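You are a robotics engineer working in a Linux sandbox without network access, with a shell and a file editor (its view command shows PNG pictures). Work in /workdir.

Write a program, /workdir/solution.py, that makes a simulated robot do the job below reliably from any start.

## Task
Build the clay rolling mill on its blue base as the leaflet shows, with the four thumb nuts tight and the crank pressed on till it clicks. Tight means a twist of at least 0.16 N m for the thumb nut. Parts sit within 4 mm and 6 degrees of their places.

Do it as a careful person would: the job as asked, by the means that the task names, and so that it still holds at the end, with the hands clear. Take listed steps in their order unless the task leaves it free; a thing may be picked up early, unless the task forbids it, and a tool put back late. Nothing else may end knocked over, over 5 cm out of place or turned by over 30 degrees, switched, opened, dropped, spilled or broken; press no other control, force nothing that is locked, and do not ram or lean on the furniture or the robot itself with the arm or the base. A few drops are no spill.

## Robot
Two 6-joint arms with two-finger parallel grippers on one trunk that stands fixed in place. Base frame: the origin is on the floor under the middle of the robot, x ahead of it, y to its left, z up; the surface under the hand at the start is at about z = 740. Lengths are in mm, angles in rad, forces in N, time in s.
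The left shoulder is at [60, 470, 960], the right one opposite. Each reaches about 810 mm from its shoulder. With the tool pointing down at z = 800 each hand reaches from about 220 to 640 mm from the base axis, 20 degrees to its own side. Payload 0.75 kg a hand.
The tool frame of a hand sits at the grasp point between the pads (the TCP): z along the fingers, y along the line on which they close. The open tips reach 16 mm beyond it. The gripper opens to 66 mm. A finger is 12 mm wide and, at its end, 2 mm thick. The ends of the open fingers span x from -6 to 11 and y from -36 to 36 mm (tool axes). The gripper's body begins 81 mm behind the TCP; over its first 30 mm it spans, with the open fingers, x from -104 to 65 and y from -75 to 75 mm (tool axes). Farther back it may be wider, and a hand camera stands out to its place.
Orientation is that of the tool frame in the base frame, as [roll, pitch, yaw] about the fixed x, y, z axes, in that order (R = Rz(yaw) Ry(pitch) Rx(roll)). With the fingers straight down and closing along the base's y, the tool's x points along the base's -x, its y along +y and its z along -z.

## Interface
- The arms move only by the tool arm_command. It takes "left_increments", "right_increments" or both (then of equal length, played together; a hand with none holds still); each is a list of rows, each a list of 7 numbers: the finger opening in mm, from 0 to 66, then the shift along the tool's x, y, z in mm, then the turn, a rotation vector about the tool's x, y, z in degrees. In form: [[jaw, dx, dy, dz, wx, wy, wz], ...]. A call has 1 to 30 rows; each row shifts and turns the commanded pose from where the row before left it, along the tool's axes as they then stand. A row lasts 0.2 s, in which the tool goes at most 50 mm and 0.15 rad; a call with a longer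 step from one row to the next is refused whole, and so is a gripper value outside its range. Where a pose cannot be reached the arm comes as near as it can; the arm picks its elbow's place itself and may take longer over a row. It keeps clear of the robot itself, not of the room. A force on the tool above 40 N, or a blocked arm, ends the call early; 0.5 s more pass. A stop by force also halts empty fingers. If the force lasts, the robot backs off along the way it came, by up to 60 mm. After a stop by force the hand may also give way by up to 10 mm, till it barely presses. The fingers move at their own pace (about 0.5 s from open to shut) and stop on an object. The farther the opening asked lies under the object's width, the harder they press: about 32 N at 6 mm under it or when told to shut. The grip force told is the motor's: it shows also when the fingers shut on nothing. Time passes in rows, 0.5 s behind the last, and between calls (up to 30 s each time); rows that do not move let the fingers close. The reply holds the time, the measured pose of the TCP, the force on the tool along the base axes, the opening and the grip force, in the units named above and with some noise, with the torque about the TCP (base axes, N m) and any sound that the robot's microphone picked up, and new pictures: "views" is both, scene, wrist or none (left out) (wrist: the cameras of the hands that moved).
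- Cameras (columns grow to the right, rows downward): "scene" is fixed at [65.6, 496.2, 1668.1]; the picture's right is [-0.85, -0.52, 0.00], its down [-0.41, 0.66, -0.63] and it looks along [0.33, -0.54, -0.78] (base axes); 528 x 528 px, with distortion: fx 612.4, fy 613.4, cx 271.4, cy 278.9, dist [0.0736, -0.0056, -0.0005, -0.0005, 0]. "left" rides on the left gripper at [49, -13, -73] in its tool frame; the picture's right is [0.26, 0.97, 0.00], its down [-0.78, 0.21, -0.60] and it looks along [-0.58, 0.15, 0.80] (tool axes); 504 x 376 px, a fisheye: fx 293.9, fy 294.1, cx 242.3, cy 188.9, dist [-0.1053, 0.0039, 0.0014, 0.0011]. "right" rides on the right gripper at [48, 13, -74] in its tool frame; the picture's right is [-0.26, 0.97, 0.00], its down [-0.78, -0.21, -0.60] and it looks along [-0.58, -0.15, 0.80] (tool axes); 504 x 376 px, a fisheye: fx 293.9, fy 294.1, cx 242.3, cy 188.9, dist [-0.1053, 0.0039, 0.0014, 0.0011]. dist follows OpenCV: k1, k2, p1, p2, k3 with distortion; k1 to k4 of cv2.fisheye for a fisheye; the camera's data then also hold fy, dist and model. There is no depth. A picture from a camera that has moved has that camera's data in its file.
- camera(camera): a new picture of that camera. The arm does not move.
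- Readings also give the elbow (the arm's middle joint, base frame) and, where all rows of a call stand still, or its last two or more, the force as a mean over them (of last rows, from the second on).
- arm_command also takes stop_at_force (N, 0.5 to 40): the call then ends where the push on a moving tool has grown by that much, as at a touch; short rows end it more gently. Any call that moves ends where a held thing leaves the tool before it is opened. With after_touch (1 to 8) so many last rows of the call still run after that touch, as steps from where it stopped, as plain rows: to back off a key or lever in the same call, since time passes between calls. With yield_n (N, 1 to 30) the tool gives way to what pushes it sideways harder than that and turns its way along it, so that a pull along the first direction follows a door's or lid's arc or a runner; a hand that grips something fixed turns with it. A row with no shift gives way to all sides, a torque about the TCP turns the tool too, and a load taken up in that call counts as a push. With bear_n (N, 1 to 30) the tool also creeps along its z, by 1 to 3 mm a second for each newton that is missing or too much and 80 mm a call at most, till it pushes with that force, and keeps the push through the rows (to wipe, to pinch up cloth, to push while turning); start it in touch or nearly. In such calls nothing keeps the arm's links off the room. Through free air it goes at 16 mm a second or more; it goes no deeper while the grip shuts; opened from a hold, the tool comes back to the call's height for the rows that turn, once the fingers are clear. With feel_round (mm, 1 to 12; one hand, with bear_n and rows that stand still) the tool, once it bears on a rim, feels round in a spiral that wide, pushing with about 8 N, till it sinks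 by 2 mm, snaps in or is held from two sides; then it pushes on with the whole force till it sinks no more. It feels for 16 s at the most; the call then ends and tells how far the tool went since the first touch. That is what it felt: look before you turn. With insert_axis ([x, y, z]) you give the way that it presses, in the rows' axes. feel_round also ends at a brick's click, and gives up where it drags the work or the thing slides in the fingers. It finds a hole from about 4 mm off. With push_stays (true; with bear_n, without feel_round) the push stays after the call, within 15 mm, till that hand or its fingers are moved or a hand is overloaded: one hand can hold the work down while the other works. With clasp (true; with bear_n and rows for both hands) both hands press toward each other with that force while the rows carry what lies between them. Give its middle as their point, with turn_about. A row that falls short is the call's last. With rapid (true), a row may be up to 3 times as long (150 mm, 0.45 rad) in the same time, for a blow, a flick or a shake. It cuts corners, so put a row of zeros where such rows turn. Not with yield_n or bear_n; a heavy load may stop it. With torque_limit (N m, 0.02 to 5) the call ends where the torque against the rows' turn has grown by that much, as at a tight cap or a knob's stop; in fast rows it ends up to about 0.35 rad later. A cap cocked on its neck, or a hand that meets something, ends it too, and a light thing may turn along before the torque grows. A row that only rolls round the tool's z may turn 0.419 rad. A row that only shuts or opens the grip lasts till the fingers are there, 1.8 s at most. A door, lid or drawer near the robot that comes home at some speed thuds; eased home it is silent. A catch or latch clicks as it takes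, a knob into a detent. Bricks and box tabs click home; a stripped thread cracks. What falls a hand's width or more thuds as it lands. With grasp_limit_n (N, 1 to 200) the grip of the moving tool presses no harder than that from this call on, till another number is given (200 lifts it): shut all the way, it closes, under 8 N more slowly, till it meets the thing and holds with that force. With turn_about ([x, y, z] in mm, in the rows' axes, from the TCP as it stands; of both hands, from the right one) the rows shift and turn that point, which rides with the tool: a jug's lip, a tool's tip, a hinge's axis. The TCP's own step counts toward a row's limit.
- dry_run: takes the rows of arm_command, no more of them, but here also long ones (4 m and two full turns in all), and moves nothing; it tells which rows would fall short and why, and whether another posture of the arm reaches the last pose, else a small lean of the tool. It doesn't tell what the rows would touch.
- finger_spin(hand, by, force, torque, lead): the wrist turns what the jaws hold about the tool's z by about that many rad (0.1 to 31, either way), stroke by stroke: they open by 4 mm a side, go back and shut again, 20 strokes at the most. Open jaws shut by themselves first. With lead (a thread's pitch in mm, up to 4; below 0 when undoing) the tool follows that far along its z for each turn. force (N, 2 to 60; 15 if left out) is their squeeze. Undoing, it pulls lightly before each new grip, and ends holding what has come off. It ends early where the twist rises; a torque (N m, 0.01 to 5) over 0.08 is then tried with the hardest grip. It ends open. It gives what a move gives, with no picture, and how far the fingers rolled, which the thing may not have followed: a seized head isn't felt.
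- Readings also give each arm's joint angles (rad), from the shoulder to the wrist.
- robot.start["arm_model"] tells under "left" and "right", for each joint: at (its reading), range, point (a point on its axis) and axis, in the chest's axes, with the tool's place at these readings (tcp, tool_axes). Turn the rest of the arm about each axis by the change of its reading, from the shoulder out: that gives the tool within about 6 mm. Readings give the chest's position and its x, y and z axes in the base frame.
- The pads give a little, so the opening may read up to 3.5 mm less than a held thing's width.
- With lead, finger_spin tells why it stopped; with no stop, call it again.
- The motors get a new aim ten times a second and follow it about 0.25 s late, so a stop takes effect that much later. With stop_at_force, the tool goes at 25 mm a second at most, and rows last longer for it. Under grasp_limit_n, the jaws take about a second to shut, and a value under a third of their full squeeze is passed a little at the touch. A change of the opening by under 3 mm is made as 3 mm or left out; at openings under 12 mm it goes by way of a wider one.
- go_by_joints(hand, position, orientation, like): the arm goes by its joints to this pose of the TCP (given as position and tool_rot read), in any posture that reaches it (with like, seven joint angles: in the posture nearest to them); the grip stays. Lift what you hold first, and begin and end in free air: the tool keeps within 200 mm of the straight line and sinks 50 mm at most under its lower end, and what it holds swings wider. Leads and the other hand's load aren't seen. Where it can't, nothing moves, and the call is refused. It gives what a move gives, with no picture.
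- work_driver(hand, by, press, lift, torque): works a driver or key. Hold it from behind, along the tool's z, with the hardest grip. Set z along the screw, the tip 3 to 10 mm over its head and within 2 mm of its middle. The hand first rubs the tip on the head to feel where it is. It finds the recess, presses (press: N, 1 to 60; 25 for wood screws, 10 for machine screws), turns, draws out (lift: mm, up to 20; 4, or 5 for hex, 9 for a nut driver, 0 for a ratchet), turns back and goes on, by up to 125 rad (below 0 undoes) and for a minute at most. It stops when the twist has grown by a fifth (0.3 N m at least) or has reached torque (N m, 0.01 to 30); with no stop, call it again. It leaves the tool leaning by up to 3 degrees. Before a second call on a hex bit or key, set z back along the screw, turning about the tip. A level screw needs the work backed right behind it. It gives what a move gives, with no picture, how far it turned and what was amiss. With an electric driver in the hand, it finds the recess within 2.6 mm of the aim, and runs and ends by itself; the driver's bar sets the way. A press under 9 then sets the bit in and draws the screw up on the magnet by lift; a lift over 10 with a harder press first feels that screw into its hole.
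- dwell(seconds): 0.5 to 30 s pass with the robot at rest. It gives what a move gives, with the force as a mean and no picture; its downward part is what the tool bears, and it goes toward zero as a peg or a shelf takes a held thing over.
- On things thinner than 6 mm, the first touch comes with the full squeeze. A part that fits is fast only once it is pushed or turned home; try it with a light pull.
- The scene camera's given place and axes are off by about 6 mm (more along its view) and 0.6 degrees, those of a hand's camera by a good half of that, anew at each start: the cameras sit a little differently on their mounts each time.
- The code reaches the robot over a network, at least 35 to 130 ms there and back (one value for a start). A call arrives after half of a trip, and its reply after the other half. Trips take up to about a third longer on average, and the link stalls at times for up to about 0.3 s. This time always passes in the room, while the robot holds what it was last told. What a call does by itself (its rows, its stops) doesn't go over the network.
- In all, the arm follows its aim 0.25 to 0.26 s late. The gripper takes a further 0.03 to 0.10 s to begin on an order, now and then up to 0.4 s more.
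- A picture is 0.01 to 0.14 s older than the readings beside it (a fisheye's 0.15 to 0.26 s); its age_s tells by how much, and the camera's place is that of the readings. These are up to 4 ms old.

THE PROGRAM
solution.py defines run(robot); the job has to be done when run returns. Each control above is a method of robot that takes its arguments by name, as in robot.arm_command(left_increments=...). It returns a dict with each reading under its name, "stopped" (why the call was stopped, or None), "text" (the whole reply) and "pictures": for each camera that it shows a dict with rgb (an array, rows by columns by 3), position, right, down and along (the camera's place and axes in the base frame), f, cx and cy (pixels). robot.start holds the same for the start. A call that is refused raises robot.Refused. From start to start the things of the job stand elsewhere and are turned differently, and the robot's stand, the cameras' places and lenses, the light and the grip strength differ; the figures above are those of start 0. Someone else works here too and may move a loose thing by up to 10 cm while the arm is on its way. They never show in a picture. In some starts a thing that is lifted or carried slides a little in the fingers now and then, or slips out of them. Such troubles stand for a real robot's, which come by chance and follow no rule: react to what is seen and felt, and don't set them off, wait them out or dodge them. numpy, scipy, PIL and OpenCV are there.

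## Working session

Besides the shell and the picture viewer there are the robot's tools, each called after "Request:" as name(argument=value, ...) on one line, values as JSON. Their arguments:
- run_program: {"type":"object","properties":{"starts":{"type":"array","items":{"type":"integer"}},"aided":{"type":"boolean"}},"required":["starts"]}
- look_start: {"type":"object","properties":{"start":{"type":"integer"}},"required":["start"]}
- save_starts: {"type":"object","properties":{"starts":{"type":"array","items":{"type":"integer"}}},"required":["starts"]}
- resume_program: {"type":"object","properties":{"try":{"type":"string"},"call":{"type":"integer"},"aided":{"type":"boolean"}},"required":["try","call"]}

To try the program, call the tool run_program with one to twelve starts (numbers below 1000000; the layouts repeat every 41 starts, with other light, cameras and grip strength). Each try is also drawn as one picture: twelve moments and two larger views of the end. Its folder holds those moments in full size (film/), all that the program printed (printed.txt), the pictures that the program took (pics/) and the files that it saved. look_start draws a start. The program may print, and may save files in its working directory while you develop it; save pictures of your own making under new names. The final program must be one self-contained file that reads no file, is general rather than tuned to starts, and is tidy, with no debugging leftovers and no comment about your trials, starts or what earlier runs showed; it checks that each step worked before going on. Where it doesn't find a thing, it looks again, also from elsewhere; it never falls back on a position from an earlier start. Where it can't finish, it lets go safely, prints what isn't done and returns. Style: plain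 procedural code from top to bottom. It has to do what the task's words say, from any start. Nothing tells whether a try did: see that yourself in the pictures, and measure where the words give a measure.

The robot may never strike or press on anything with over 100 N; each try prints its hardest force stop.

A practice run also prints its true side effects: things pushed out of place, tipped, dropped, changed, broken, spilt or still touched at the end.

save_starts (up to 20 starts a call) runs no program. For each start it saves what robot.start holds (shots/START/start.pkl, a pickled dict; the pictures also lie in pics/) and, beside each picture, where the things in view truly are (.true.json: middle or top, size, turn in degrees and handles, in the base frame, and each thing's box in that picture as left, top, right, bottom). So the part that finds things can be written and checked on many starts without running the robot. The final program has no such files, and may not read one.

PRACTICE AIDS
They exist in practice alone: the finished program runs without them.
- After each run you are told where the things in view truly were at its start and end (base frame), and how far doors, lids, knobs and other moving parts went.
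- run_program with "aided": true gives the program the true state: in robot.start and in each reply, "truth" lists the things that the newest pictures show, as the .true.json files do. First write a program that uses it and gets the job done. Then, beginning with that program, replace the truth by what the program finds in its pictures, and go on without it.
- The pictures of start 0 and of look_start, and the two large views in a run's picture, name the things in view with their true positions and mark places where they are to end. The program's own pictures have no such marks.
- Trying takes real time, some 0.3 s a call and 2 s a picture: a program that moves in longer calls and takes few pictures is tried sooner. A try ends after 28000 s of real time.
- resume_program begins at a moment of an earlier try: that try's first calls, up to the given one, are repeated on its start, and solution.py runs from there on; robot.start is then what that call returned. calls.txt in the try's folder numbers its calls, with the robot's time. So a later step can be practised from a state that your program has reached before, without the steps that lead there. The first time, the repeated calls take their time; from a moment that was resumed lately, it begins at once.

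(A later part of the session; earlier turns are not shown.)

Request:
run_program(starts=[145,146,147,148,149,150,151,152,153,154,155,156], aided=false)

```text
start 145: the program ran to its end; ended at 1509 s after 1017 calls; force stops 0; side effects: none; picture: runs/068_start145/film.png
truly, at the start (base frame, mm): bearing block middle [307.0, 376.0, 755.0], turned 18.0 degrees; bearing block middle [416.0, -174.0, 755.0], turned -21.0 degrees; spacer block middle [393.0, 214.0, 758.0], turned -89.0 degrees; spacer block middle [309.0, -336.0, 758.0], turned -141.0 degrees; cap block middle [384.0, 352.0, 755.0], turned 22.0 degrees; cap block middle [344.0, -451.0, 755.0], turned 60.0 degrees; idle roller middle [493.0, 202.0, 762.0], turned -164.0 degrees; drive roller middle [563.0, 211.0, 762.0], turned -165.0 degrees; feed board middle [522.0, -155.0, 775.0], turned -10.0 degrees; feed board middle [501.0, -267.0, 775.0], turned 63.0 degrees; thumb nut middle [304.0, -176.0, 749.0], turned 22.0 degrees; thumb nut middle [613.0, 64.0, 749.0], turned -126.0 degrees; thumb nut middle [511.0, -361.0, 749.0], turned 42.0 degrees; thumb nut middle [287.0, -64.0, 749.0], turned 86.0 degrees; hand crank middle [396.0, -350.0, 751.0], turned -13.0 degrees; rolling mill base middle [470.0, 0.0, 803.0], turned -90.0 degrees
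truly, at the end (base frame, mm): bearing block middle [333.0, 48.0, 771.0], turned 90.0 degrees; bearing block middle [333.0, -85.0, 771.0], turned -90.0 degrees; spacer block middle [333.0, 48.0, 804.0], turned -90.0 degrees; spacer block middle [333.0, -85.0, 804.0], turned -90.0 degrees; cap block middle [333.0, 48.0, 838.0], turned 90.0 degrees; cap block middle [333.0, -85.0, 838.0], turned 90.0 degrees; idle roller middle [333.0, -19.0, 785.0], turned 0.0 degrees; drive roller middle [333.0, -27.0, 822.0], turned 180.0 degrees; feed board middle [379.0, -19.0, 782.0], turned 90.0 degrees; feed board middle [288.0, -19.0, 782.0], turned 90.0 degrees; thumb nut middle [361.0, -85.0, 862.0], turned 18.0 degrees; thumb nut middle [306.0, 47.0, 862.0], turned 156.0 degrees; thumb nut middle [307.0, -85.0, 862.0], turned 64.0 degrees; thumb nut middle [360.0, 47.0, 862.0], turned 74.0 degrees; hand crank middle [331.0, -126.0, 800.0], turned 180.0 degrees; square window wall middle [345.0, -602.0, 778.0], turned 0.0 degrees

start 146: the program ran to its end; ended at 1553 s after 1029 calls; force stops 0; side effects: none; picture: runs/068_start146/film.png
truly, at the start (base frame, mm): bearing block middle [359.0, 241.0, 755.0], turned -12.0 degrees; bearing block middle [370.0, -384.0, 755.0], turned 104.0 degrees; spacer block middle [285.0, 148.0, 758.0], turned 171.0 degrees; spacer block middle [320.0, -128.0, 758.0], turned 11.0 degrees; cap block middle [400.0, 364.0, 755.0], turned 98.0 degrees; cap block middle [370.0, -239.0, 755.0], turned 56.0 degrees; idle roller middle [524.0, 280.0, 762.0], turned 158.0 degrees; drive roller middle [585.0, 244.0, 762.0], turned 157.0 degrees; feed board middle [587.0, -119.0, 775.0], turned -107.0 degrees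; feed board middle [503.0, -233.0, 775.0], turned 2.0 degrees; thumb nut middle [326.0, -12.0, 749.0], turned 128.0 degrees; thumb nut middle [308.0, 64.0, 749.0], turned 8.0 degrees; thumb nut middle [439.0, -102.0, 749.0], turned -126.0 degrees; thumb nut middle [469.0, -153.0, 749.0], turned 16.0 degrees; hand crank middle [326.0, -317.0, 751.0], turned 6.0 degrees; rolling mill base middle [470.0, 50.0, 803.0], turned -90.0 degrees
truly, at the end (base frame, mm): bearing block middle [328.0, 83.0, 771.0], turned 89.0 degrees; bearing block middle [327.0, -49.0, 771.0], turned 89.0 degrees; spacer block middle [328.0, 85.0, 804.0], turned -90.0 degrees; spacer block middle [327.0, -47.0, 804.0], turned 90.0 degrees; cap block middle [328.0, 85.0, 838.0], turned 90.0 degrees; cap block middle [327.0, -48.0, 838.0], turned 90.0 degrees; idle roller middle [327.0, 17.0, 785.0], turned 0.0 degrees; drive roller middle [327.0, 10.0, 822.0], turned 180.0 degrees; feed board middle [372.0, 18.0, 782.0], turned -90.0 degrees; feed board middle [282.0, 18.0, 782.0], turned 90.0 degrees; thumb nut middle [354.0, 84.0, 862.0], turned 135.0 degrees; thumb nut middle [300.0, 84.0, 862.0], turned -15.0 degrees; thumb nut middle [353.0, -48.0, 862.0], turned -148.0 degrees; thumb nut middle [299.0, -48.0, 862.0], turned 27.0 degrees; hand crank middle [322.0, -89.0, 800.0], turned 180.0 degrees; square window wall middle [345.0, -552.0, 778.0], turned 0.0 degrees

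start 147: the program ran to its end; ended at 1656 s after 994 calls; force stops 2, the hardest at 40 N; side effects: none; picture: runs/068_start147/film.png
truly, at the start (base frame, mm): bearing block middle [592.0, 426.0, 755.0], turned -8.0 degrees; bearing block middle [340.0, -19.0, 755.0], turned -122.0 degrees; spacer block middle [339.0, 403.0, 758.0], turned 166.0 degrees; spacer block middle [368.0, -303.0, 758.0], turned -48.0 degrees; cap block middle [479.0, 487.0, 755.0], turned -62.0 degrees; cap block middle [361.0, -74.0, 755.0], turned -91.0 degrees; idle roller middle [446.0, 363.0, 762.0], turned 177.0 degrees; drive roller middle [515.0, 349.0, 762.0], turned 176.0 degrees; feed board middle [495.0, -12.0, 775.0], turned 25.0 degrees; feed board middle [468.0, -140.0, 775.0], turned 6.0 degrees; thumb nut middle [301.0, 507.0, 749.0], turned -153.0 degrees; thumb nut middle [315.0, 300.0, 749.0], turned -142.0 degrees; thumb nut middle [607.0, 197.0, 749.0], turned 22.0 degrees; thumb nut middle [599.0, 62.0, 749.0], turned -104.0 degrees; hand crank middle [458.0, -267.0, 751.0], turned 0.0 degrees; rolling mill base middle [470.0, 150.0, 803.0], turned -90.0 degrees
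truly, at the end (base frame, mm): bearing block middle [332.0, 110.0, 771.0], turned -88.0 degrees; bearing block middle [338.0, -22.0, 771.0], turned 92.0 degrees; spacer block middle [332.0, 111.0, 804.0], turned 92.0 degrees; spacer block middle [337.0, -22.0, 804.0], turned -88.0 degrees; cap block middle [337.0, -22.0, 838.0], turned 92.0 degrees; cap block middle [332.0, 112.0, 838.0], turned -88.0 degrees; idle roller middle [335.0, 44.0, 785.0], turned -178.0 degrees; drive roller middle [335.0, 36.0, 822.0], turned -178.0 degrees; feed board middle [379.0, 47.0, 782.0], turned 92.0 degrees; feed board middle [289.0, 42.0, 782.0], turned 93.0 degrees; thumb nut middle [358.0, 112.0, 862.0], turned 124.0 degrees; thumb nut middle [304.0, 109.0, 862.0], turned 170.0 degrees; thumb nut middle [364.0, -20.0, 862.0], turned 32.0 degrees; thumb nut middle [310.0, -22.0, 862.0], turned -156.0 degrees; hand crank middle [336.0, -63.0, 800.0], turned -178.0 degrees; square window wall middle [345.0, -452.0, 778.0], turned 0.0 degrees

start 148: the program ran to its end; ended at 1474 s after 992 calls; force stops 0; side effects: none; picture: runs/068_start148/film.png
truly, at the start (base frame, mm): bearing block middle [301.0, 153.0, 755.0], turned 165.0 degrees; bearing block middle [376.0, -160.0, 755.0], turned -60.0 degrees; spacer block middle [439.0, 387.0, 758.0], turned -60.0 degrees; spacer block middle [456.0, -201.0, 758.0], turned -4.0 degrees; cap block middle [305.0, 325.0, 755.0], turned -91.0 degrees; cap block middle [429.0, -71.0, 755.0], turned -82.0 degrees; idle roller middle [460.0, 254.0, 762.0], turned -171.0 degrees; drive roller middle [531.0, 255.0, 762.0], turned -172.0 degrees; feed board middle [555.0, -182.0, 775.0], turned -85.0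 degrees; feed board middle [528.0, -315.0, 775.0], turned -159.0 degrees; thumb nut middle [382.0, 319.0, 749.0], turned -148.0 degrees; thumb nut middle [291.0, 70.0, 749.0], turned -32.0 degrees; thumb nut middle [354.0, 61.0, 749.0], turned -151.0 degrees; thumb nut middle [557.0, -93.0, 749.0], turned 110.0 degrees; hand crank middle [389.0, -324.0, 751.0], turned -26.0 degrees; roller rest middle [494.0, 259.0, 746.0], turned -81.0 degrees
truly, at the end (base frame, mm): bearing block middle [344.0, 49.0, 771.0], turned -90.0 degrees; bearing block middle [343.0, -82.0, 771.0], turned -91.0 degrees; spacer block middle [344.0, 50.0, 804.0], turned -91.0 degrees; spacer block middle [343.0, -83.0, 804.0], turned -91.0 degrees; cap block middle [344.0, 50.0, 838.0], turned -91.0 degrees; cap block middle [343.0, -83.0, 838.0], turned 89.0 degrees; idle roller middle [343.0, -17.0, 785.0], turned 0.0 degrees; drive roller middle [343.0, -25.0, 822.0], turned 180.0 degrees; feed board middle [388.0, -16.0, 782.0], turned -90.0 degrees; feed board middle [298.0, -16.0, 782.0], turned -91.0 degrees; thumb nut middle [371.0, 49.0, 862.0], turned -158.0 degrees; thumb nut middle [317.0, 50.0, 862.0], turned -38.0 degrees; thumb nut middle [315.0, -82.0, 862.0], turned -121.0 degrees; thumb nut middle [369.0, -83.0, 862.0], turned 109.0 degrees; hand crank middle [338.0, -124.0, 800.0], turned 179.0 degrees; square window wall middle [345.0, -552.0, 778.0], turned 0.0 degrees

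start 149: the program ran to its end; ended at 1560 s after 1062 calls; force stops 2, the hardest at 40 N; side effects: none; picture: runs/068_start149/film.png
truly, at the start (base frame, mm): bearing block middle [437.0, 279.0, 755.0], turned -67.0 degrees; bearing block middle [390.0, -60.0, 755.0], turned 101.0 degrees; spacer block middle [361.0, 91.0, 758.0], turned 43.0 degrees; spacer block middle [518.0, -142.0, 758.0], turned 79.0 degrees; cap block middle [461.0, 386.0, 755.0], turned 143.0 degrees; cap block middle [381.0, -168.0, 755.0], turned -38.0 degrees; idle roller middle [566.0, 271.0, 762.0], turned -164.0 degrees; drive roller middle [636.0, 279.0, 762.0], turned -165.0 degrees; feed board middle [635.0, -138.0, 775.0], turned -19.0 degrees; feed board middle [599.0, -346.0, 775.0], turned 119.0 degrees; thumb nut middle [383.0, 196.0, 749.0], turned 82.0 degrees; thumb nut middle [452.0, 185.0, 749.0], turned 41.0 degrees; thumb nut middle [369.0, 19.0, 749.0], turned -8.0 degrees; thumb nut middle [608.0, -219.0, 749.0], turned -141.0 degrees; hand crank middle [383.0, -273.0, 751.0], turned -15.0 degrees; rolling mill base middle [520.0, 50.0, 803.0], turned -90.0 degrees
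truly, at the end (base frame, mm): bearing block middle [381.0, 91.0, 771.0], turned -89.0 degrees; bearing block middle [385.0, -42.0, 771.0], turned -89.0 degrees; spacer block middle [382.0, 91.0, 804.0], turned 91.0 degrees; spacer block middle [384.0, -43.0, 804.0], turned 91.0 degrees; cap block middle [382.0, 91.0, 838.0], turned 91.0 degrees; cap block middle [384.0, -42.0, 838.0], turned -89.0 degrees; idle roller middle [383.0, 25.0, 785.0], turned -179.0 degrees; drive roller middle [383.0, 16.0, 822.0], turned -179.0 degrees; feed board middle [427.0, 25.0, 782.0], turned 91.0 degrees; feed board middle [338.0, 24.0, 782.0], turned -89.0 degrees; thumb nut middle [408.0, 91.0, 862.0], turned 69.0 degrees; thumb nut middle [354.0, 90.0, 862.0], turned 2.0 degrees; thumb nut middle [411.0, -41.0, 862.0], turned -34.0 degrees; thumb nut middle [357.0, -42.0, 862.0], turned -149.0 degrees; hand crank middle [383.0, -83.0, 800.0], turned -179.0 degrees; door wall middle [395.0, -594.0, 778.0], turned 0.0 degrees

start 150: the program ran to its end; ended at 1797 s after 1147 calls; force stops 0; side effects: none; picture: runs/068_start150/film.png
truly, at the start (base frame, mm): bearing block middle [608.0, 236.0, 755.0], turned -163.0 degrees; bearing block middle [314.0, -240.0, 755.0], turned -102.0 degrees; spacer block middle [372.0, -101.0, 758.0], turned 76.0 degrees; spacer block middle [622.0, -288.0, 758.0], turned -10.0 degrees; cap block middle [341.0, 244.0, 755.0], turned 32.0 degrees; cap block middle [527.0, -287.0, 755.0], turned -96.0 degrees; idle roller middle [438.0, 309.0, 762.0], turned 172.0 degrees; drive roller middle [506.0, 289.0, 762.0], turned 171.0 degrees; feed board middle [541.0, -113.0, 775.0], turned 91.0 degrees;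 feed board middle [446.0, -220.0, 775.0], turned -7.0 degrees; thumb nut middle [327.0, 345.0, 749.0], turned 129.0 degrees; thumb nut middle [606.0, -62.0, 749.0], turned -102.0 degrees; thumb nut middle [331.0, -25.0, 749.0], turned 94.0 degrees; thumb nut middle [454.0, -78.0, 749.0], turned 1.0 degrees; hand crank middle [426.0, -319.0, 751.0], turned 23.0 degrees; rolling mill base middle [470.0, 50.0, 803.0], turned -90.0 degrees
truly, at the end (base frame, mm): bearing block middle [335.0, 95.0, 771.0], turned -90.0 degrees; bearing block middle [336.0, -38.0, 771.0], turned -90.0 degrees; spacer block middle [335.0, 95.0, 804.0], turned -89.0 degrees; spacer block middle [337.0, -38.0, 804.0], turned -90.0 degrees; cap block middle [336.0, 95.0, 838.0], turned 91.0 degrees; cap block middle [337.0, -38.0, 838.0], turned -90.0 degrees; idle roller middle [336.0, 29.0, 785.0], turned -180.0 degrees; drive roller middle [336.0, 21.0, 822.0], turned -179.0 degrees; feed board middle [291.0, 28.0, 782.0], turned 90.0 degrees; feed board middle [381.0, 29.0, 782.0], turned -90.0 degrees; thumb nut middle [362.0, 95.0, 862.0], turned 139.0 degrees; thumb nut middle [309.0, -37.0, 862.0], turned -133.0 degrees; thumb nut middle [308.0, 95.0, 862.0], turned 116.0 degrees; thumb nut middle [363.0, -37.0, 862.0], turned -3.0 degrees; hand crank middle [331.0, -79.0, 801.0], turned -179.0 degrees; square window wall middle [345.0, -552.0, 778.0], turned 0.0 degrees

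start 151: the program ran to its end; ended at 1477 s after 986 calls; force stops 0; side effects: none; picture: runs/068_start151/film.png
truly, at the start (base frame, mm): bearing block middle [471.0, 419.0, 755.0], turned 97.0 degrees; bearing block middle [516.0, -251.0, 755.0], turned 66.0 degrees; spacer block middle [383.0, -15.0, 758.0], turned 121.0 degrees; spacer block middle [557.0, -425.0, 758.0], turned -76.0 degrees; cap block middle [453.0, 287.0, 755.0], turned -105.0 degrees; cap block middle [410.0, -146.0, 755.0], turned -92.0 degrees; idle roller middle [568.0, 209.0, 762.0], turned -169.0 degrees; drive roller middle [639.0, 212.0, 762.0], turned -170.0 degrees; feed board middle [561.0, -155.0, 775.0], turned -92.0 degrees; feed board middle [640.0, -324.0, 775.0], turned 69.0 degrees; thumb nut middle [438.0, 174.0, 749.0], turned 20.0 degrees; thumb nut middle [497.0, -133.0, 749.0], turned 47.0 degrees; thumb nut middle [365.0, -365.0, 749.0], turned 89.0 degrees; thumb nut middle [369.0, 82.0, 749.0], turned 38.0 degrees; hand crank middle [446.0, -367.0, 751.0], turned -28.0 degrees; rolling mill base middle [520.0, 0.0, 803.0], turned -90.0 degrees
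truly, at the end (base frame, mm): bearing block middle [391.0, 91.0, 771.0], turned 91.0 degrees; bearing block middle [392.0, -43.0, 771.0], turned 91.0 degrees; spacer block middle [391.0, 90.0, 804.0], turned 90.0 degrees; spacer block middle [392.0, -43.0, 804.0], turned -89.0 degrees; cap block middle [390.0, 91.0, 838.0], turned -90.0 degrees; cap block middle [392.0, -43.0, 838.0], turned -90.0 degrees; idle roller middle [392.0, 23.0, 785.0], turned -179.0 degrees; drive roller middle [391.0, 16.0, 822.0], turned -179.0 degrees; feed board middle [436.0, 25.0, 782.0], turned -89.0 degrees; feed board middle [346.0, 23.0, 782.0], turned 91.0 degrees; thumb nut middle [363.0, 90.0, 862.0], turned 18.0 degrees; thumb nut middle [419.0, -42.0, 862.0], turned 36.0 degrees; thumb nut middle [365.0, -42.0, 862.0], turned 64.0 degrees; thumb nut middle [417.0, 90.0, 862.0], turned 57.0 degrees; hand crank middle [388.0, -83.0, 800.0], turned -179.0 degrees; square window wall middle [395.0, -602.0, 778.0], turned 0.0 degrees

start 152: the program ran to its end; ended at 1563 s after 1063 calls; force stops 0; side effects: none; picture: runs/068_start152/film.png
truly, at the start (base frame, mm): bearing block middle [321.0, 140.0, 755.0], turned 118.0 degrees; bearing block middle [299.0, -254.0, 755.0], turned 26.0 degrees; spacer block middle [361.0, 237.0, 758.0], turned -106.0 degrees; spacer block middle [513.0, -355.0, 758.0], turned -74.0 degrees; cap block middle [408.0, 353.0, 755.0], turned 85.0 degrees; cap block middle [345.0, -156.0, 755.0], turned -173.0 degrees; idle roller middle [525.0, 268.0, 762.0], turned 172.0 degrees; drive roller middle [593.0, 247.0, 762.0], turned 171.0 degrees; feed board middle [419.0, -124.0, 775.0], turned 89.0 degrees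; feed board middle [506.0, -187.0, 775.0], turned -67.0 degrees; thumb nut middle [611.0, -27.0, 749.0], turned -101.0 degrees; thumb nut middle [466.0, 423.0, 749.0], turned -31.0 degrees; thumb nut middle [292.0, 10.0, 749.0], turned -171.0 degrees; thumb nut middle [366.0, -254.0, 749.0], turned -151.0 degrees; hand crank middle [403.0, -349.0, 751.0], turned -1.0 degrees; rolling mill base middle [470.0, 50.0, 803.0], turned -90.0 degrees
truly, at the end (base frame, mm): bearing block middle [359.0, 75.0, 771.0], turned 90.0 degrees; bearing block middle [358.0, -57.0, 771.0], turned -90.0 degrees; spacer block middle [359.0, 75.0, 804.0], turned -90.0 degrees; spacer block middle [358.0, -58.0, 804.0], turned -90.0 degrees; cap block middle [359.0, 75.0, 838.0], turned 90.0 degrees; cap block middle [359.0, -58.0, 838.0], turned -90.0 degrees; idle roller middle [358.0, 10.0, 785.0], turned 0.0 degrees; drive roller middle [358.0, 0.0, 822.0], turned -180.0 degrees; feed board middle [404.0, 9.0, 782.0], turned 90.0 degrees; feed board middle [314.0, 9.0, 782.0], turned -90.0 degrees; thumb nut middle [386.0, -57.0, 862.0], turned -64.0 degrees; thumb nut middle [386.0, 75.0, 862.0], turned -42.0 degrees; thumb nut middle [332.0, 75.0, 862.0], turned 175.0 degrees; thumb nut middle [332.0, -57.0, 862.0], turned 174.0 degrees; hand crank middle [353.0, -99.0, 801.0], turned 180.0 degrees; square window wall middle [345.0, -552.0, 778.0], turned 0.0 degrees
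truly, parts that move: brown mailer right inner wall turns from 90 (shut) to 0 (open) degrees: 0 at the start, 0 to 0 on the way, 0 at the end

start 153: the program ran to its end; ended at 1785 s after 1181 calls; force stops 0; side effects: none; picture: runs/068_start153/film.png
truly, at the start (base frame, mm): bearing block middle [310.0, 155.0, 755.0], turned 8.0 degrees; bearing block middle [431.0, -387.0, 755.0], turned -90.0 degrees; spacer block middle [427.0, 303.0, 758.0], turned 170.0 degrees; spacer block middle [330.0, -481.0, 758.0], turned -7.0 degrees; cap block middle [384.0, 69.0, 755.0], turned 36.0 degrees; cap block middle [402.0, -255.0, 755.0], turned -154.0 degrees; idle roller middle [470.0, 116.0, 762.0], turned -176.0 degrees; drive roller middle [540.0, 110.0, 762.0], turned -177.0 degrees; feed board middle [515.0, -507.0, 775.0], turned -30.0 degrees; feed board middle [491.0, -283.0, 775.0], turned -91.0 degrees; thumb nut middle [318.0, 72.0, 749.0], turned -160.0 degrees; thumb nut middle [315.0, -84.0, 749.0], turned -163.0 degrees; thumb nut middle [596.0, 59.0, 749.0], turned -110.0 degrees; thumb nut middle [595.0, -94.0, 749.0], turned 143.0 degrees; hand crank middle [403.0, -462.0, 751.0], turned 6.0 degrees; rolling mill base middle [470.0, -100.0, 803.0], turned -90.0 degrees
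truly, at the end (base frame, mm): bearing block middle [333.0, 17.0, 771.0], turned 90.0 degrees; bearing block middle [333.0, -117.0, 771.0], turned -90.0 degrees; spacer block middle [332.0, 17.0, 804.0], turned -90.0 degrees; spacer block middle [332.0, -116.0, 804.0], turned -90.0 degrees; cap block middle [332.0, 17.0, 838.0], turned 90.0 degrees; cap block middle [332.0, -116.0, 838.0], turned 90.0 degrees; idle roller middle [333.0, -50.0, 785.0], turned 0.0 degrees; drive roller middle [332.0, -58.0, 822.0], turned 180.0 degrees; feed board middle [287.0, -50.0, 782.0], turned 90.0 degrees; feed board middle [377.0, -49.0, 782.0], turned -90.0 degrees; thumb nut middle [360.0, 16.0, 862.0], turned 23.0 degrees; thumb nut middle [306.0, -116.0, 862.0], turned -168.0 degrees; thumb nut middle [306.0, 16.0, 862.0], turned -98.0 degrees; thumb nut middle [360.0, -116.0, 862.0], turned -56.0 degrees; hand crank middle [331.0, -157.0, 800.0], turned 180.0 degrees; painted chiminea middle [450.0, 430.0, 753.0], turned -90.0 degrees

start 154: the program ran to its end; ended at 1499 s after 1040 calls; force stops 0; side effects: none; picture: runs/068_start154/film.png
truly, at the start (base frame, mm): bearing block middle [384.0, 98.0, 755.0], turned -157.0 degrees; bearing block middle [395.0, -317.0, 755.0], turned -174.0 degrees; spacer block middle [344.0, 192.0, 758.0], turned 123.0 degrees; spacer block middle [314.0, -334.0, 758.0], turned 56.0 degrees; cap block middle [380.0, 288.0, 755.0], turned 64.0 degrees; cap block middle [338.0, -167.0, 755.0], turned 164.0 degrees; idle roller middle [452.0, 150.0, 762.0], turned -175.0 degrees; drive roller middle [523.0, 145.0, 762.0], turned -176.0 degrees; feed board middle [455.0, -202.0, 775.0], turned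 20.0 degrees; feed board middle [508.0, -299.0, 775.0], turned 5.0 degrees; thumb nut middle [315.0, 11.0, 749.0], turned -128.0 degrees; thumb nut middle [603.0, 108.0, 749.0], turned -156.0 degrees; thumb nut middle [290.0, -263.0, 749.0], turned 149.0 degrees; thumb nut middle [539.0, -388.0, 749.0], turned -166.0 degrees; hand crank middle [432.0, -423.0, 751.0], turned 36.0 degrees; rolling mill base middle [470.0, -50.0, 803.0], turned -90.0 degrees
truly, at the end (base frame, mm): bearing block middle [336.0, 25.0, 771.0], turned -90.0 degrees; bearing block middle [335.0, -109.0, 771.0], turned 90.0 degrees; spacer block middle [336.0, 25.0, 804.0], turned 89.0 degrees; spacer block middle [334.0, -109.0, 804.0], turned 90.0 degrees; cap block middle [335.0, 25.0, 838.0], turned 89.0 degrees; cap block middle [334.0, -108.0, 838.0], turned 89.0 degrees; idle roller middle [336.0, -42.0, 785.0], turned -1.0 degrees; drive roller middle [335.0, -50.0, 822.0], turned 179.0 degrees; feed board middle [381.0, -43.0, 782.0], turned 89.0 degrees; feed board middle [290.0, -42.0, 782.0], turned 90.0 degrees; thumb nut middle [363.0, 24.0, 862.0], turned -174.0 degrees; thumb nut middle [309.0, 24.0, 862.0], turned -161.0 degrees; thumb nut middle [361.0, -108.0, 862.0], turned -14.0 degrees; thumb nut middle [307.0, -108.0, 862.0], turned -133.0 degrees; hand crank middle [330.0, -149.0, 800.0], turned 179.0 degrees; painted chiminea middle [450.0, 480.0, 753.0], turned -90.0 degrees
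truly, parts that move: brown mailer right inner wall turns from 90 (shut) to 0 (open) degrees: 0 at the start, 0 to 0 on the way, 0 at the end

start 155: the program ran to its end; ended at 1570 s after 993 calls; force stops 3, the hardest at 40 N; side effects: none; picture: runs/068_start155/film.png
truly, at the start (base frame, mm): bearing block middle [372.0, 311.0, 755.0], turned -65.0 degrees; bearing block middle [590.0, -173.0, 755.0], turned 154.0 degrees; spacer block middle [310.0, 80.0, 758.0], turned 83.0 degrees; spacer block middle [362.0, -296.0, 758.0], turned -103.0 degrees; cap block middle [352.0, 184.0, 755.0], turned -88.0 degrees; cap block middle [317.0, -182.0, 755.0], turned -98.0 degrees; idle roller middle [485.0, 153.0, 762.0], turned 180.0 degrees; drive roller middle [555.0, 142.0, 762.0], turned 179.0 degrees; feed board middle [521.0, -483.0, 775.0], turned 79.0 degrees; feed board middle [572.0, -271.0, 775.0], turned -178.0 degrees; thumb nut middle [488.0, -336.0, 749.0], turned 110.0 degrees; thumb nut middle [607.0, -64.0, 749.0], turned -70.0 degrees; thumb nut middle [424.0, 89.0, 749.0], turned 5.0 degrees; thumb nut middle [588.0, -375.0, 749.0], turned -54.0 degrees; hand crank middle [388.0, -492.0, 751.0], turned 17.0 degrees; roller rest middle [520.0, 152.0, 746.0], turned -91.0 degrees
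truly, at the end (base frame, mm): bearing block middle [339.0, 46.0, 771.0], turned -91.0 degrees; bearing block middle [338.0, -87.0, 771.0], turned 89.0 degrees; spacer block middle [339.0, 46.0, 804.0], turned 89.0 degrees; spacer block middle [337.0, -88.0, 804.0], turned -91.0 degrees; cap block middle [339.0, 46.0, 838.0], turned -91.0 degrees; cap block middle [337.0, -87.0, 838.0], turned -91.0 degrees; idle roller middle [339.0, -22.0, 785.0], turned 179.0 degrees; drive roller middle [338.0, -29.0, 822.0], turned 179.0 degrees; feed board middle [293.0, -20.0, 782.0], turned 90.0 degrees; feed board middle [383.0, -21.0, 782.0], turned -90.0 degrees; thumb nut middle [364.0, -87.0, 862.0], turned 124.0 degrees; thumb nut middle [365.0, 45.0, 862.0], turned -33.0 degrees; thumb nut middle [311.0, 45.0, 862.0], turned 72.0 degrees; thumb nut middle [310.0, -87.0, 862.0], turned -62.0 degrees; hand crank middle [334.0, -128.0, 800.0], turned 179.0 degrees; painted chiminea middle [450.0, 430.0, 753.0], turned -90.0 degrees

start 156: the program ran to its end; ended at 1586 s after 1067 calls; force stops 0; side effects: none; picture: runs/068_start156/film.png
truly, at the start (base frame, mm): bearing block middle [385.0, -43.0, 755.0], turned -35.0 degrees; bearing block middle [369.0, -385.0, 755.0], turned -135.0 degrees; spacer block middle [426.0, 125.0, 758.0], turned -71.0 degrees; spacer block middle [547.0, -247.0, 758.0], turned 156.0 degrees; cap block middle [393.0, 337.0, 755.0], turned 5.0 degrees; cap block middle [459.0, -211.0, 755.0], turned -71.0 degrees; idle roller middle [585.0, 152.0, 762.0], turned 179.0 degrees; drive roller middle [655.0, 140.0, 762.0], turned 177.0 degrees; feed board middle [637.0, -237.0, 775.0], turned -77.0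 degrees; feed board middle [641.0, -387.0, 775.0], turned -27.0 degrees; thumb nut middle [651.0, -85.0, 749.0], turned -100.0 degrees; thumb nut middle [350.0, 33.0, 749.0], turned -164.0 degrees; thumb nut middle [377.0, -197.0, 749.0], turned 111.0 degrees; thumb nut middle [373.0, -247.0, 749.0], turned 11.0 degrees; hand crank middle [463.0, -344.0, 751.0], turned 7.0 degrees; rolling mill base middle [520.0, -50.0, 803.0], turned -90.0 degrees
truly, at the end (base frame, mm): bearing block middle [387.0, 45.0, 771.0], turned 89.0 degrees; bearing block middle [385.0, -88.0, 771.0], turned -91.0 degrees; spacer block middle [387.0, 45.0, 804.0], turned -91.0 degrees; spacer block middle [385.0, -88.0, 804.0], turned 89.0 degrees; cap block middle [387.0, 45.0, 838.0], turned 89.0 degrees; cap block middle [385.0, -88.0, 838.0], turned -91.0 degrees; idle roller middle [386.0, -21.0, 785.0], turned 179.0 degrees; drive roller middle [386.0, -29.0, 822.0], turned 179.0 degrees; feed board middle [341.0, -20.0, 782.0], turned 89.0 degrees; feed board middle [431.0, -22.0, 782.0], turned 89.0 degrees; thumb nut middle [360.0, 45.0, 862.0], turned -122.0 degrees; thumb nut middle [414.0, 44.0, 862.0], turned 27.0 degrees; thumb nut middle [411.0, -88.0, 862.0], turned 106.0 degrees; thumb nut middle [357.0, -87.0, 862.0], turned -31.0 degrees; hand crank middle [383.0, -129.0, 800.0], turned 179.0 degrees; painted chiminea middle [500.0, 481.0, 753.0], turned -90.0 degrees
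```

```bash
cd /workdir && cmp solution.py dev/final_c.py && echo same && python3 -c "import ast;ast.parse(open('solution.py').read());print('parses')" && wc -l solution.py && grep -nE "open\(|pickle|imwrite|imread|truth|np\.save|np\.load" solution.py; ls -d runs/068* ; ls runs/068_start147* ; for d in runs/068*; do echo "$d: $(wc -c < $d/printed.txt)"; done
```

```text
same
parses
2500 solution.py
runs/068_start145
runs/068_start146
runs/068_start147
runs/068_start148
runs/068_start149
runs/068_start150
runs/068_start151
runs/068_start152
runs/068_start153
runs/068_start154
runs/068_start155
runs/068_start156
calls.txt
film
film.png
pics
printed.txt
solution.py
runs/068_start145: 0
runs/068_start146: 0
runs/068_start147: 0
runs/068_start148: 0
runs/068_start149: 0
runs/068_start150: 0
runs/068_start151: 0
runs/068_start152: 0
runs/068_start153: 0
runs/068_start154: 0
runs/068_start155: 0
runs/068_start156: 0
```

View /workdir/runs/068_start147/film.png

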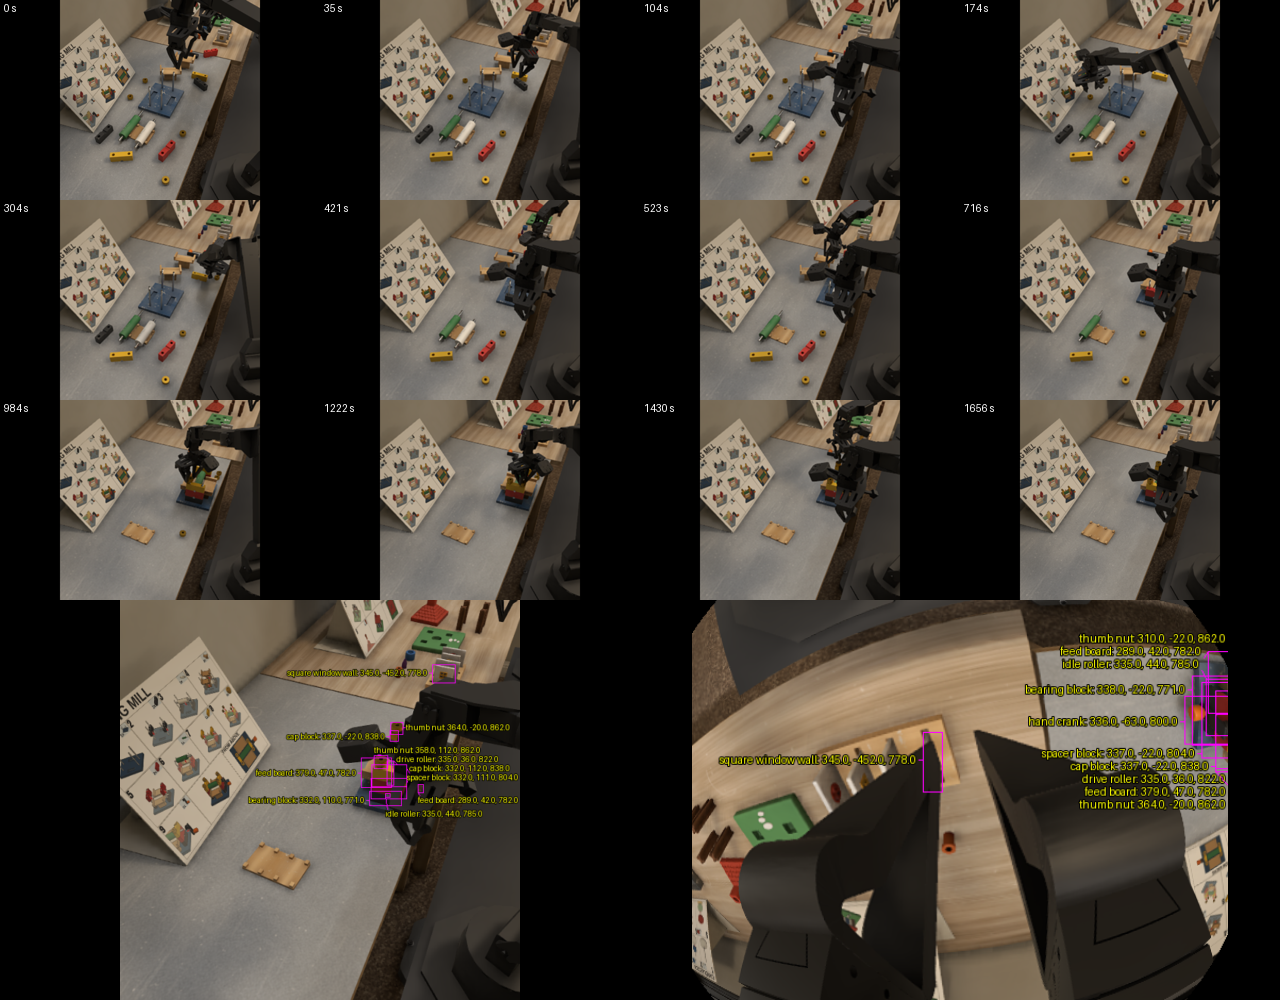

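```bash
cd /workdir && for d in runs/068*; do cmp -s $d/solution.py solution.py && echo "$d same" || echo "$d DIFFERS"; done
```

```text
runs/068_start145 same
runs/068_start146 same
runs/068_start147 same
runs/068_start148 same
runs/068_start149 same
runs/068_start150 same
runs/068_start151 same
runs/068_start152 same
runs/068_start153 same
runs/068_start154 same
runs/068_start155 same
runs/068_start156 same
```

```bash
cd /workdir && tail -n 8 runs/068_start147/calls.txt | cut -c1-300; ls runs/068_start147/film | tail -n 6; ls runs/068_start147/pics | tail -n 6; tail -n 60 solution.py
```

```text
987 1643.9 s arm_command
988 1644.7 s arm_command
989 1646.0 s arm_command
990 1647.8 s arm_command
991 1649.2 s arm_command
992 1650.0 s arm_command
993 1651.7 s go_by_joints
994 1655.5 s arm_command
06_523s.png
07_716s.png
08_984s.png
09_1222s.png
10_1430s.png
11_1656s.png
973_right.json
973_right.png
985_right.json
985_right.png
998_right.json
998_right.png


def fill_seat(job, seat):
    """One step toward having a part in this seat."""
    fallen, job.fallen, p = job.fallen, None, apply(place_of(job.base), seat.pose[:3, 3])
    over_seat = fallen is seat.kind and norm((job.last_place[fallen.name] - p)[:2]) < 15
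    if seat.part is not None or seat.doubtful or over_seat and seat.kind is not CRANK:
        seat.doubtful = False
        return_to_seat(job, seat)
        return seat.done
    if fallen is not None:
        look_for(job, fallen, lambda: all_there(job, fallen), widely=False)
    if seat is job.seats[0] and not bring_base_near(job):
        return False
    find_base(job)
    if seat.kind is DRIVER:
        look_for(job, DRIVER, lambda: knows_long_journal(job), widely=True)
    search(job, seat.kind, lambda: loose(job, seat.kind))
    thing = max(loose(job, seat.kind), key=lambda t: on_mill(job, t))
    site, cloud = place_of(job.base), obstacles(job, thing)
    fitting = fitting_holds(job, seat, site, cloud)
    way = direct_way(job, seat.kind, place_of(thing), [] if stance_of(thing).then else fitting, cloud)
    if way.cost < np.inf:
        take(job, thing, way)
        fit_part(job, way.arm, seat)
        return seat.done
    way = next_move(job, thing, fitting, mill_cloud(job, site, seat), NO_POINTS)
    if way.cost == np.inf:
        thing.doubtful = not on_mill(job, thing)
        raise Trouble(f"no hand gets hold of the {seat.kind.name}")
    move_part(job, way)
    return False


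def begin(robot):
    arms = [make_arm(robot.start, name) for name in ("left", "right")]
    return Record(robot=robot, arms=arms, seats=make_seats(), things=[], base=None, route=None, looks=0,
                  edge=195, leaflet=(700, 0), last_place={}, fallen=None, clicked=False,
                  watched=np.zeros(len(GRID)), bare=np.zeros(len(GRID)))


def clear_hands(job):
    for arm in job.arms:
        park(job, arm)
    return True


def run(robot):
    job = begin(robot)
    try:
        persist(job, 3, survey)
        for seat in job.seats:
            if not seat.done:
                persist(job, 40 if seat is job.seats[0] else 14, fill_seat, seat)
    except Exception as trouble:
        print(f"Stopped: {trouble}. Not fitted:", ", ".join(seat.kind.name for seat in job.seats if not seat.done))
    try:
        persist(job, 3, clear_hands)
    except Trouble as trouble:
        print(f"The hands are not clear: {trouble}.")
```

```bash
cd /workdir && grep -n -A22 "^def park" solution.py; for d in runs/068*; do f=$(ls $d/pics/*_left.json | tail -n 1); python3 - "$f" <<'E'
import json,sys
j=json.load(open(sys.argv[1])); print(sys.argv[1], [round(v) for v in j['position']])
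E
done
```

```text
1832:def park(job, arm):
1833-    if apart(arm.read, sided(arm, *PARKED))[0] > 60:
1834-        travel(job, arm, sided(arm, *PARKED), alone=False)
1835-
1836-
1837-def travel(job, arm, T, alone=True):
1838-    """Brings the tool to T over the top of everything, with the other hand out of the way."""
1839-    for other in job.arms:
1840-        if alone and other is not arm:
1841-            park(job, other)
1842-    realign(job, arm)
1843-    for _ in range(3):
1844-        if follow(job, arm, path_to(job, arm, T), 35 if arm.held is None else 25):
1845-            return
1846-    arm.setbacks.append(T)
1847-    raise Trouble(f"the {arm.name} arm is held up")
1848-
1849-
1850-def survey(job):
1851-    """Looks over the whole table with both hands' cameras. Each further survey does so from a little higher up."""
1852-    replies, higher = [], shift(Z * 0.4 * min(job.looks, 100))
1853-    for arm in job.arms:
1854-        realign(job, arm)
runs/068_start145/pics/798_left.json [258, 47, 976]
runs/068_start146/pics/797_left.json [256, 77, 983]
runs/068_start147/pics/790_left.json [256, 102, 985]
runs/068_start148/pics/760_left.json [267, 42, 979]
runs/068_start149/pics/797_left.json [302, 90, 978]
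runs/068_start150/pics/882_left.json [256, 82, 981]
runs/068_start151/pics/757_left.json [309, 68, 975]
runs/068_start152/pics/815_left.json [279, 77, 983]
runs/068_start153/pics/863_left.json [252, 5, 977]
runs/068_start154/pics/817_left.json [261, 16, 983]
runs/068_start155/pics/772_left.json [286, 9, 984]
runs/068_start156/pics/829_left.json [308, 44, 976]
```

```bash
cd /workdir && grep -n "^PARKED" -A2 solution.py
```

```text
1807:PARKED = ((230, 400, 1000), 0, 0)
1808-
1809-
```

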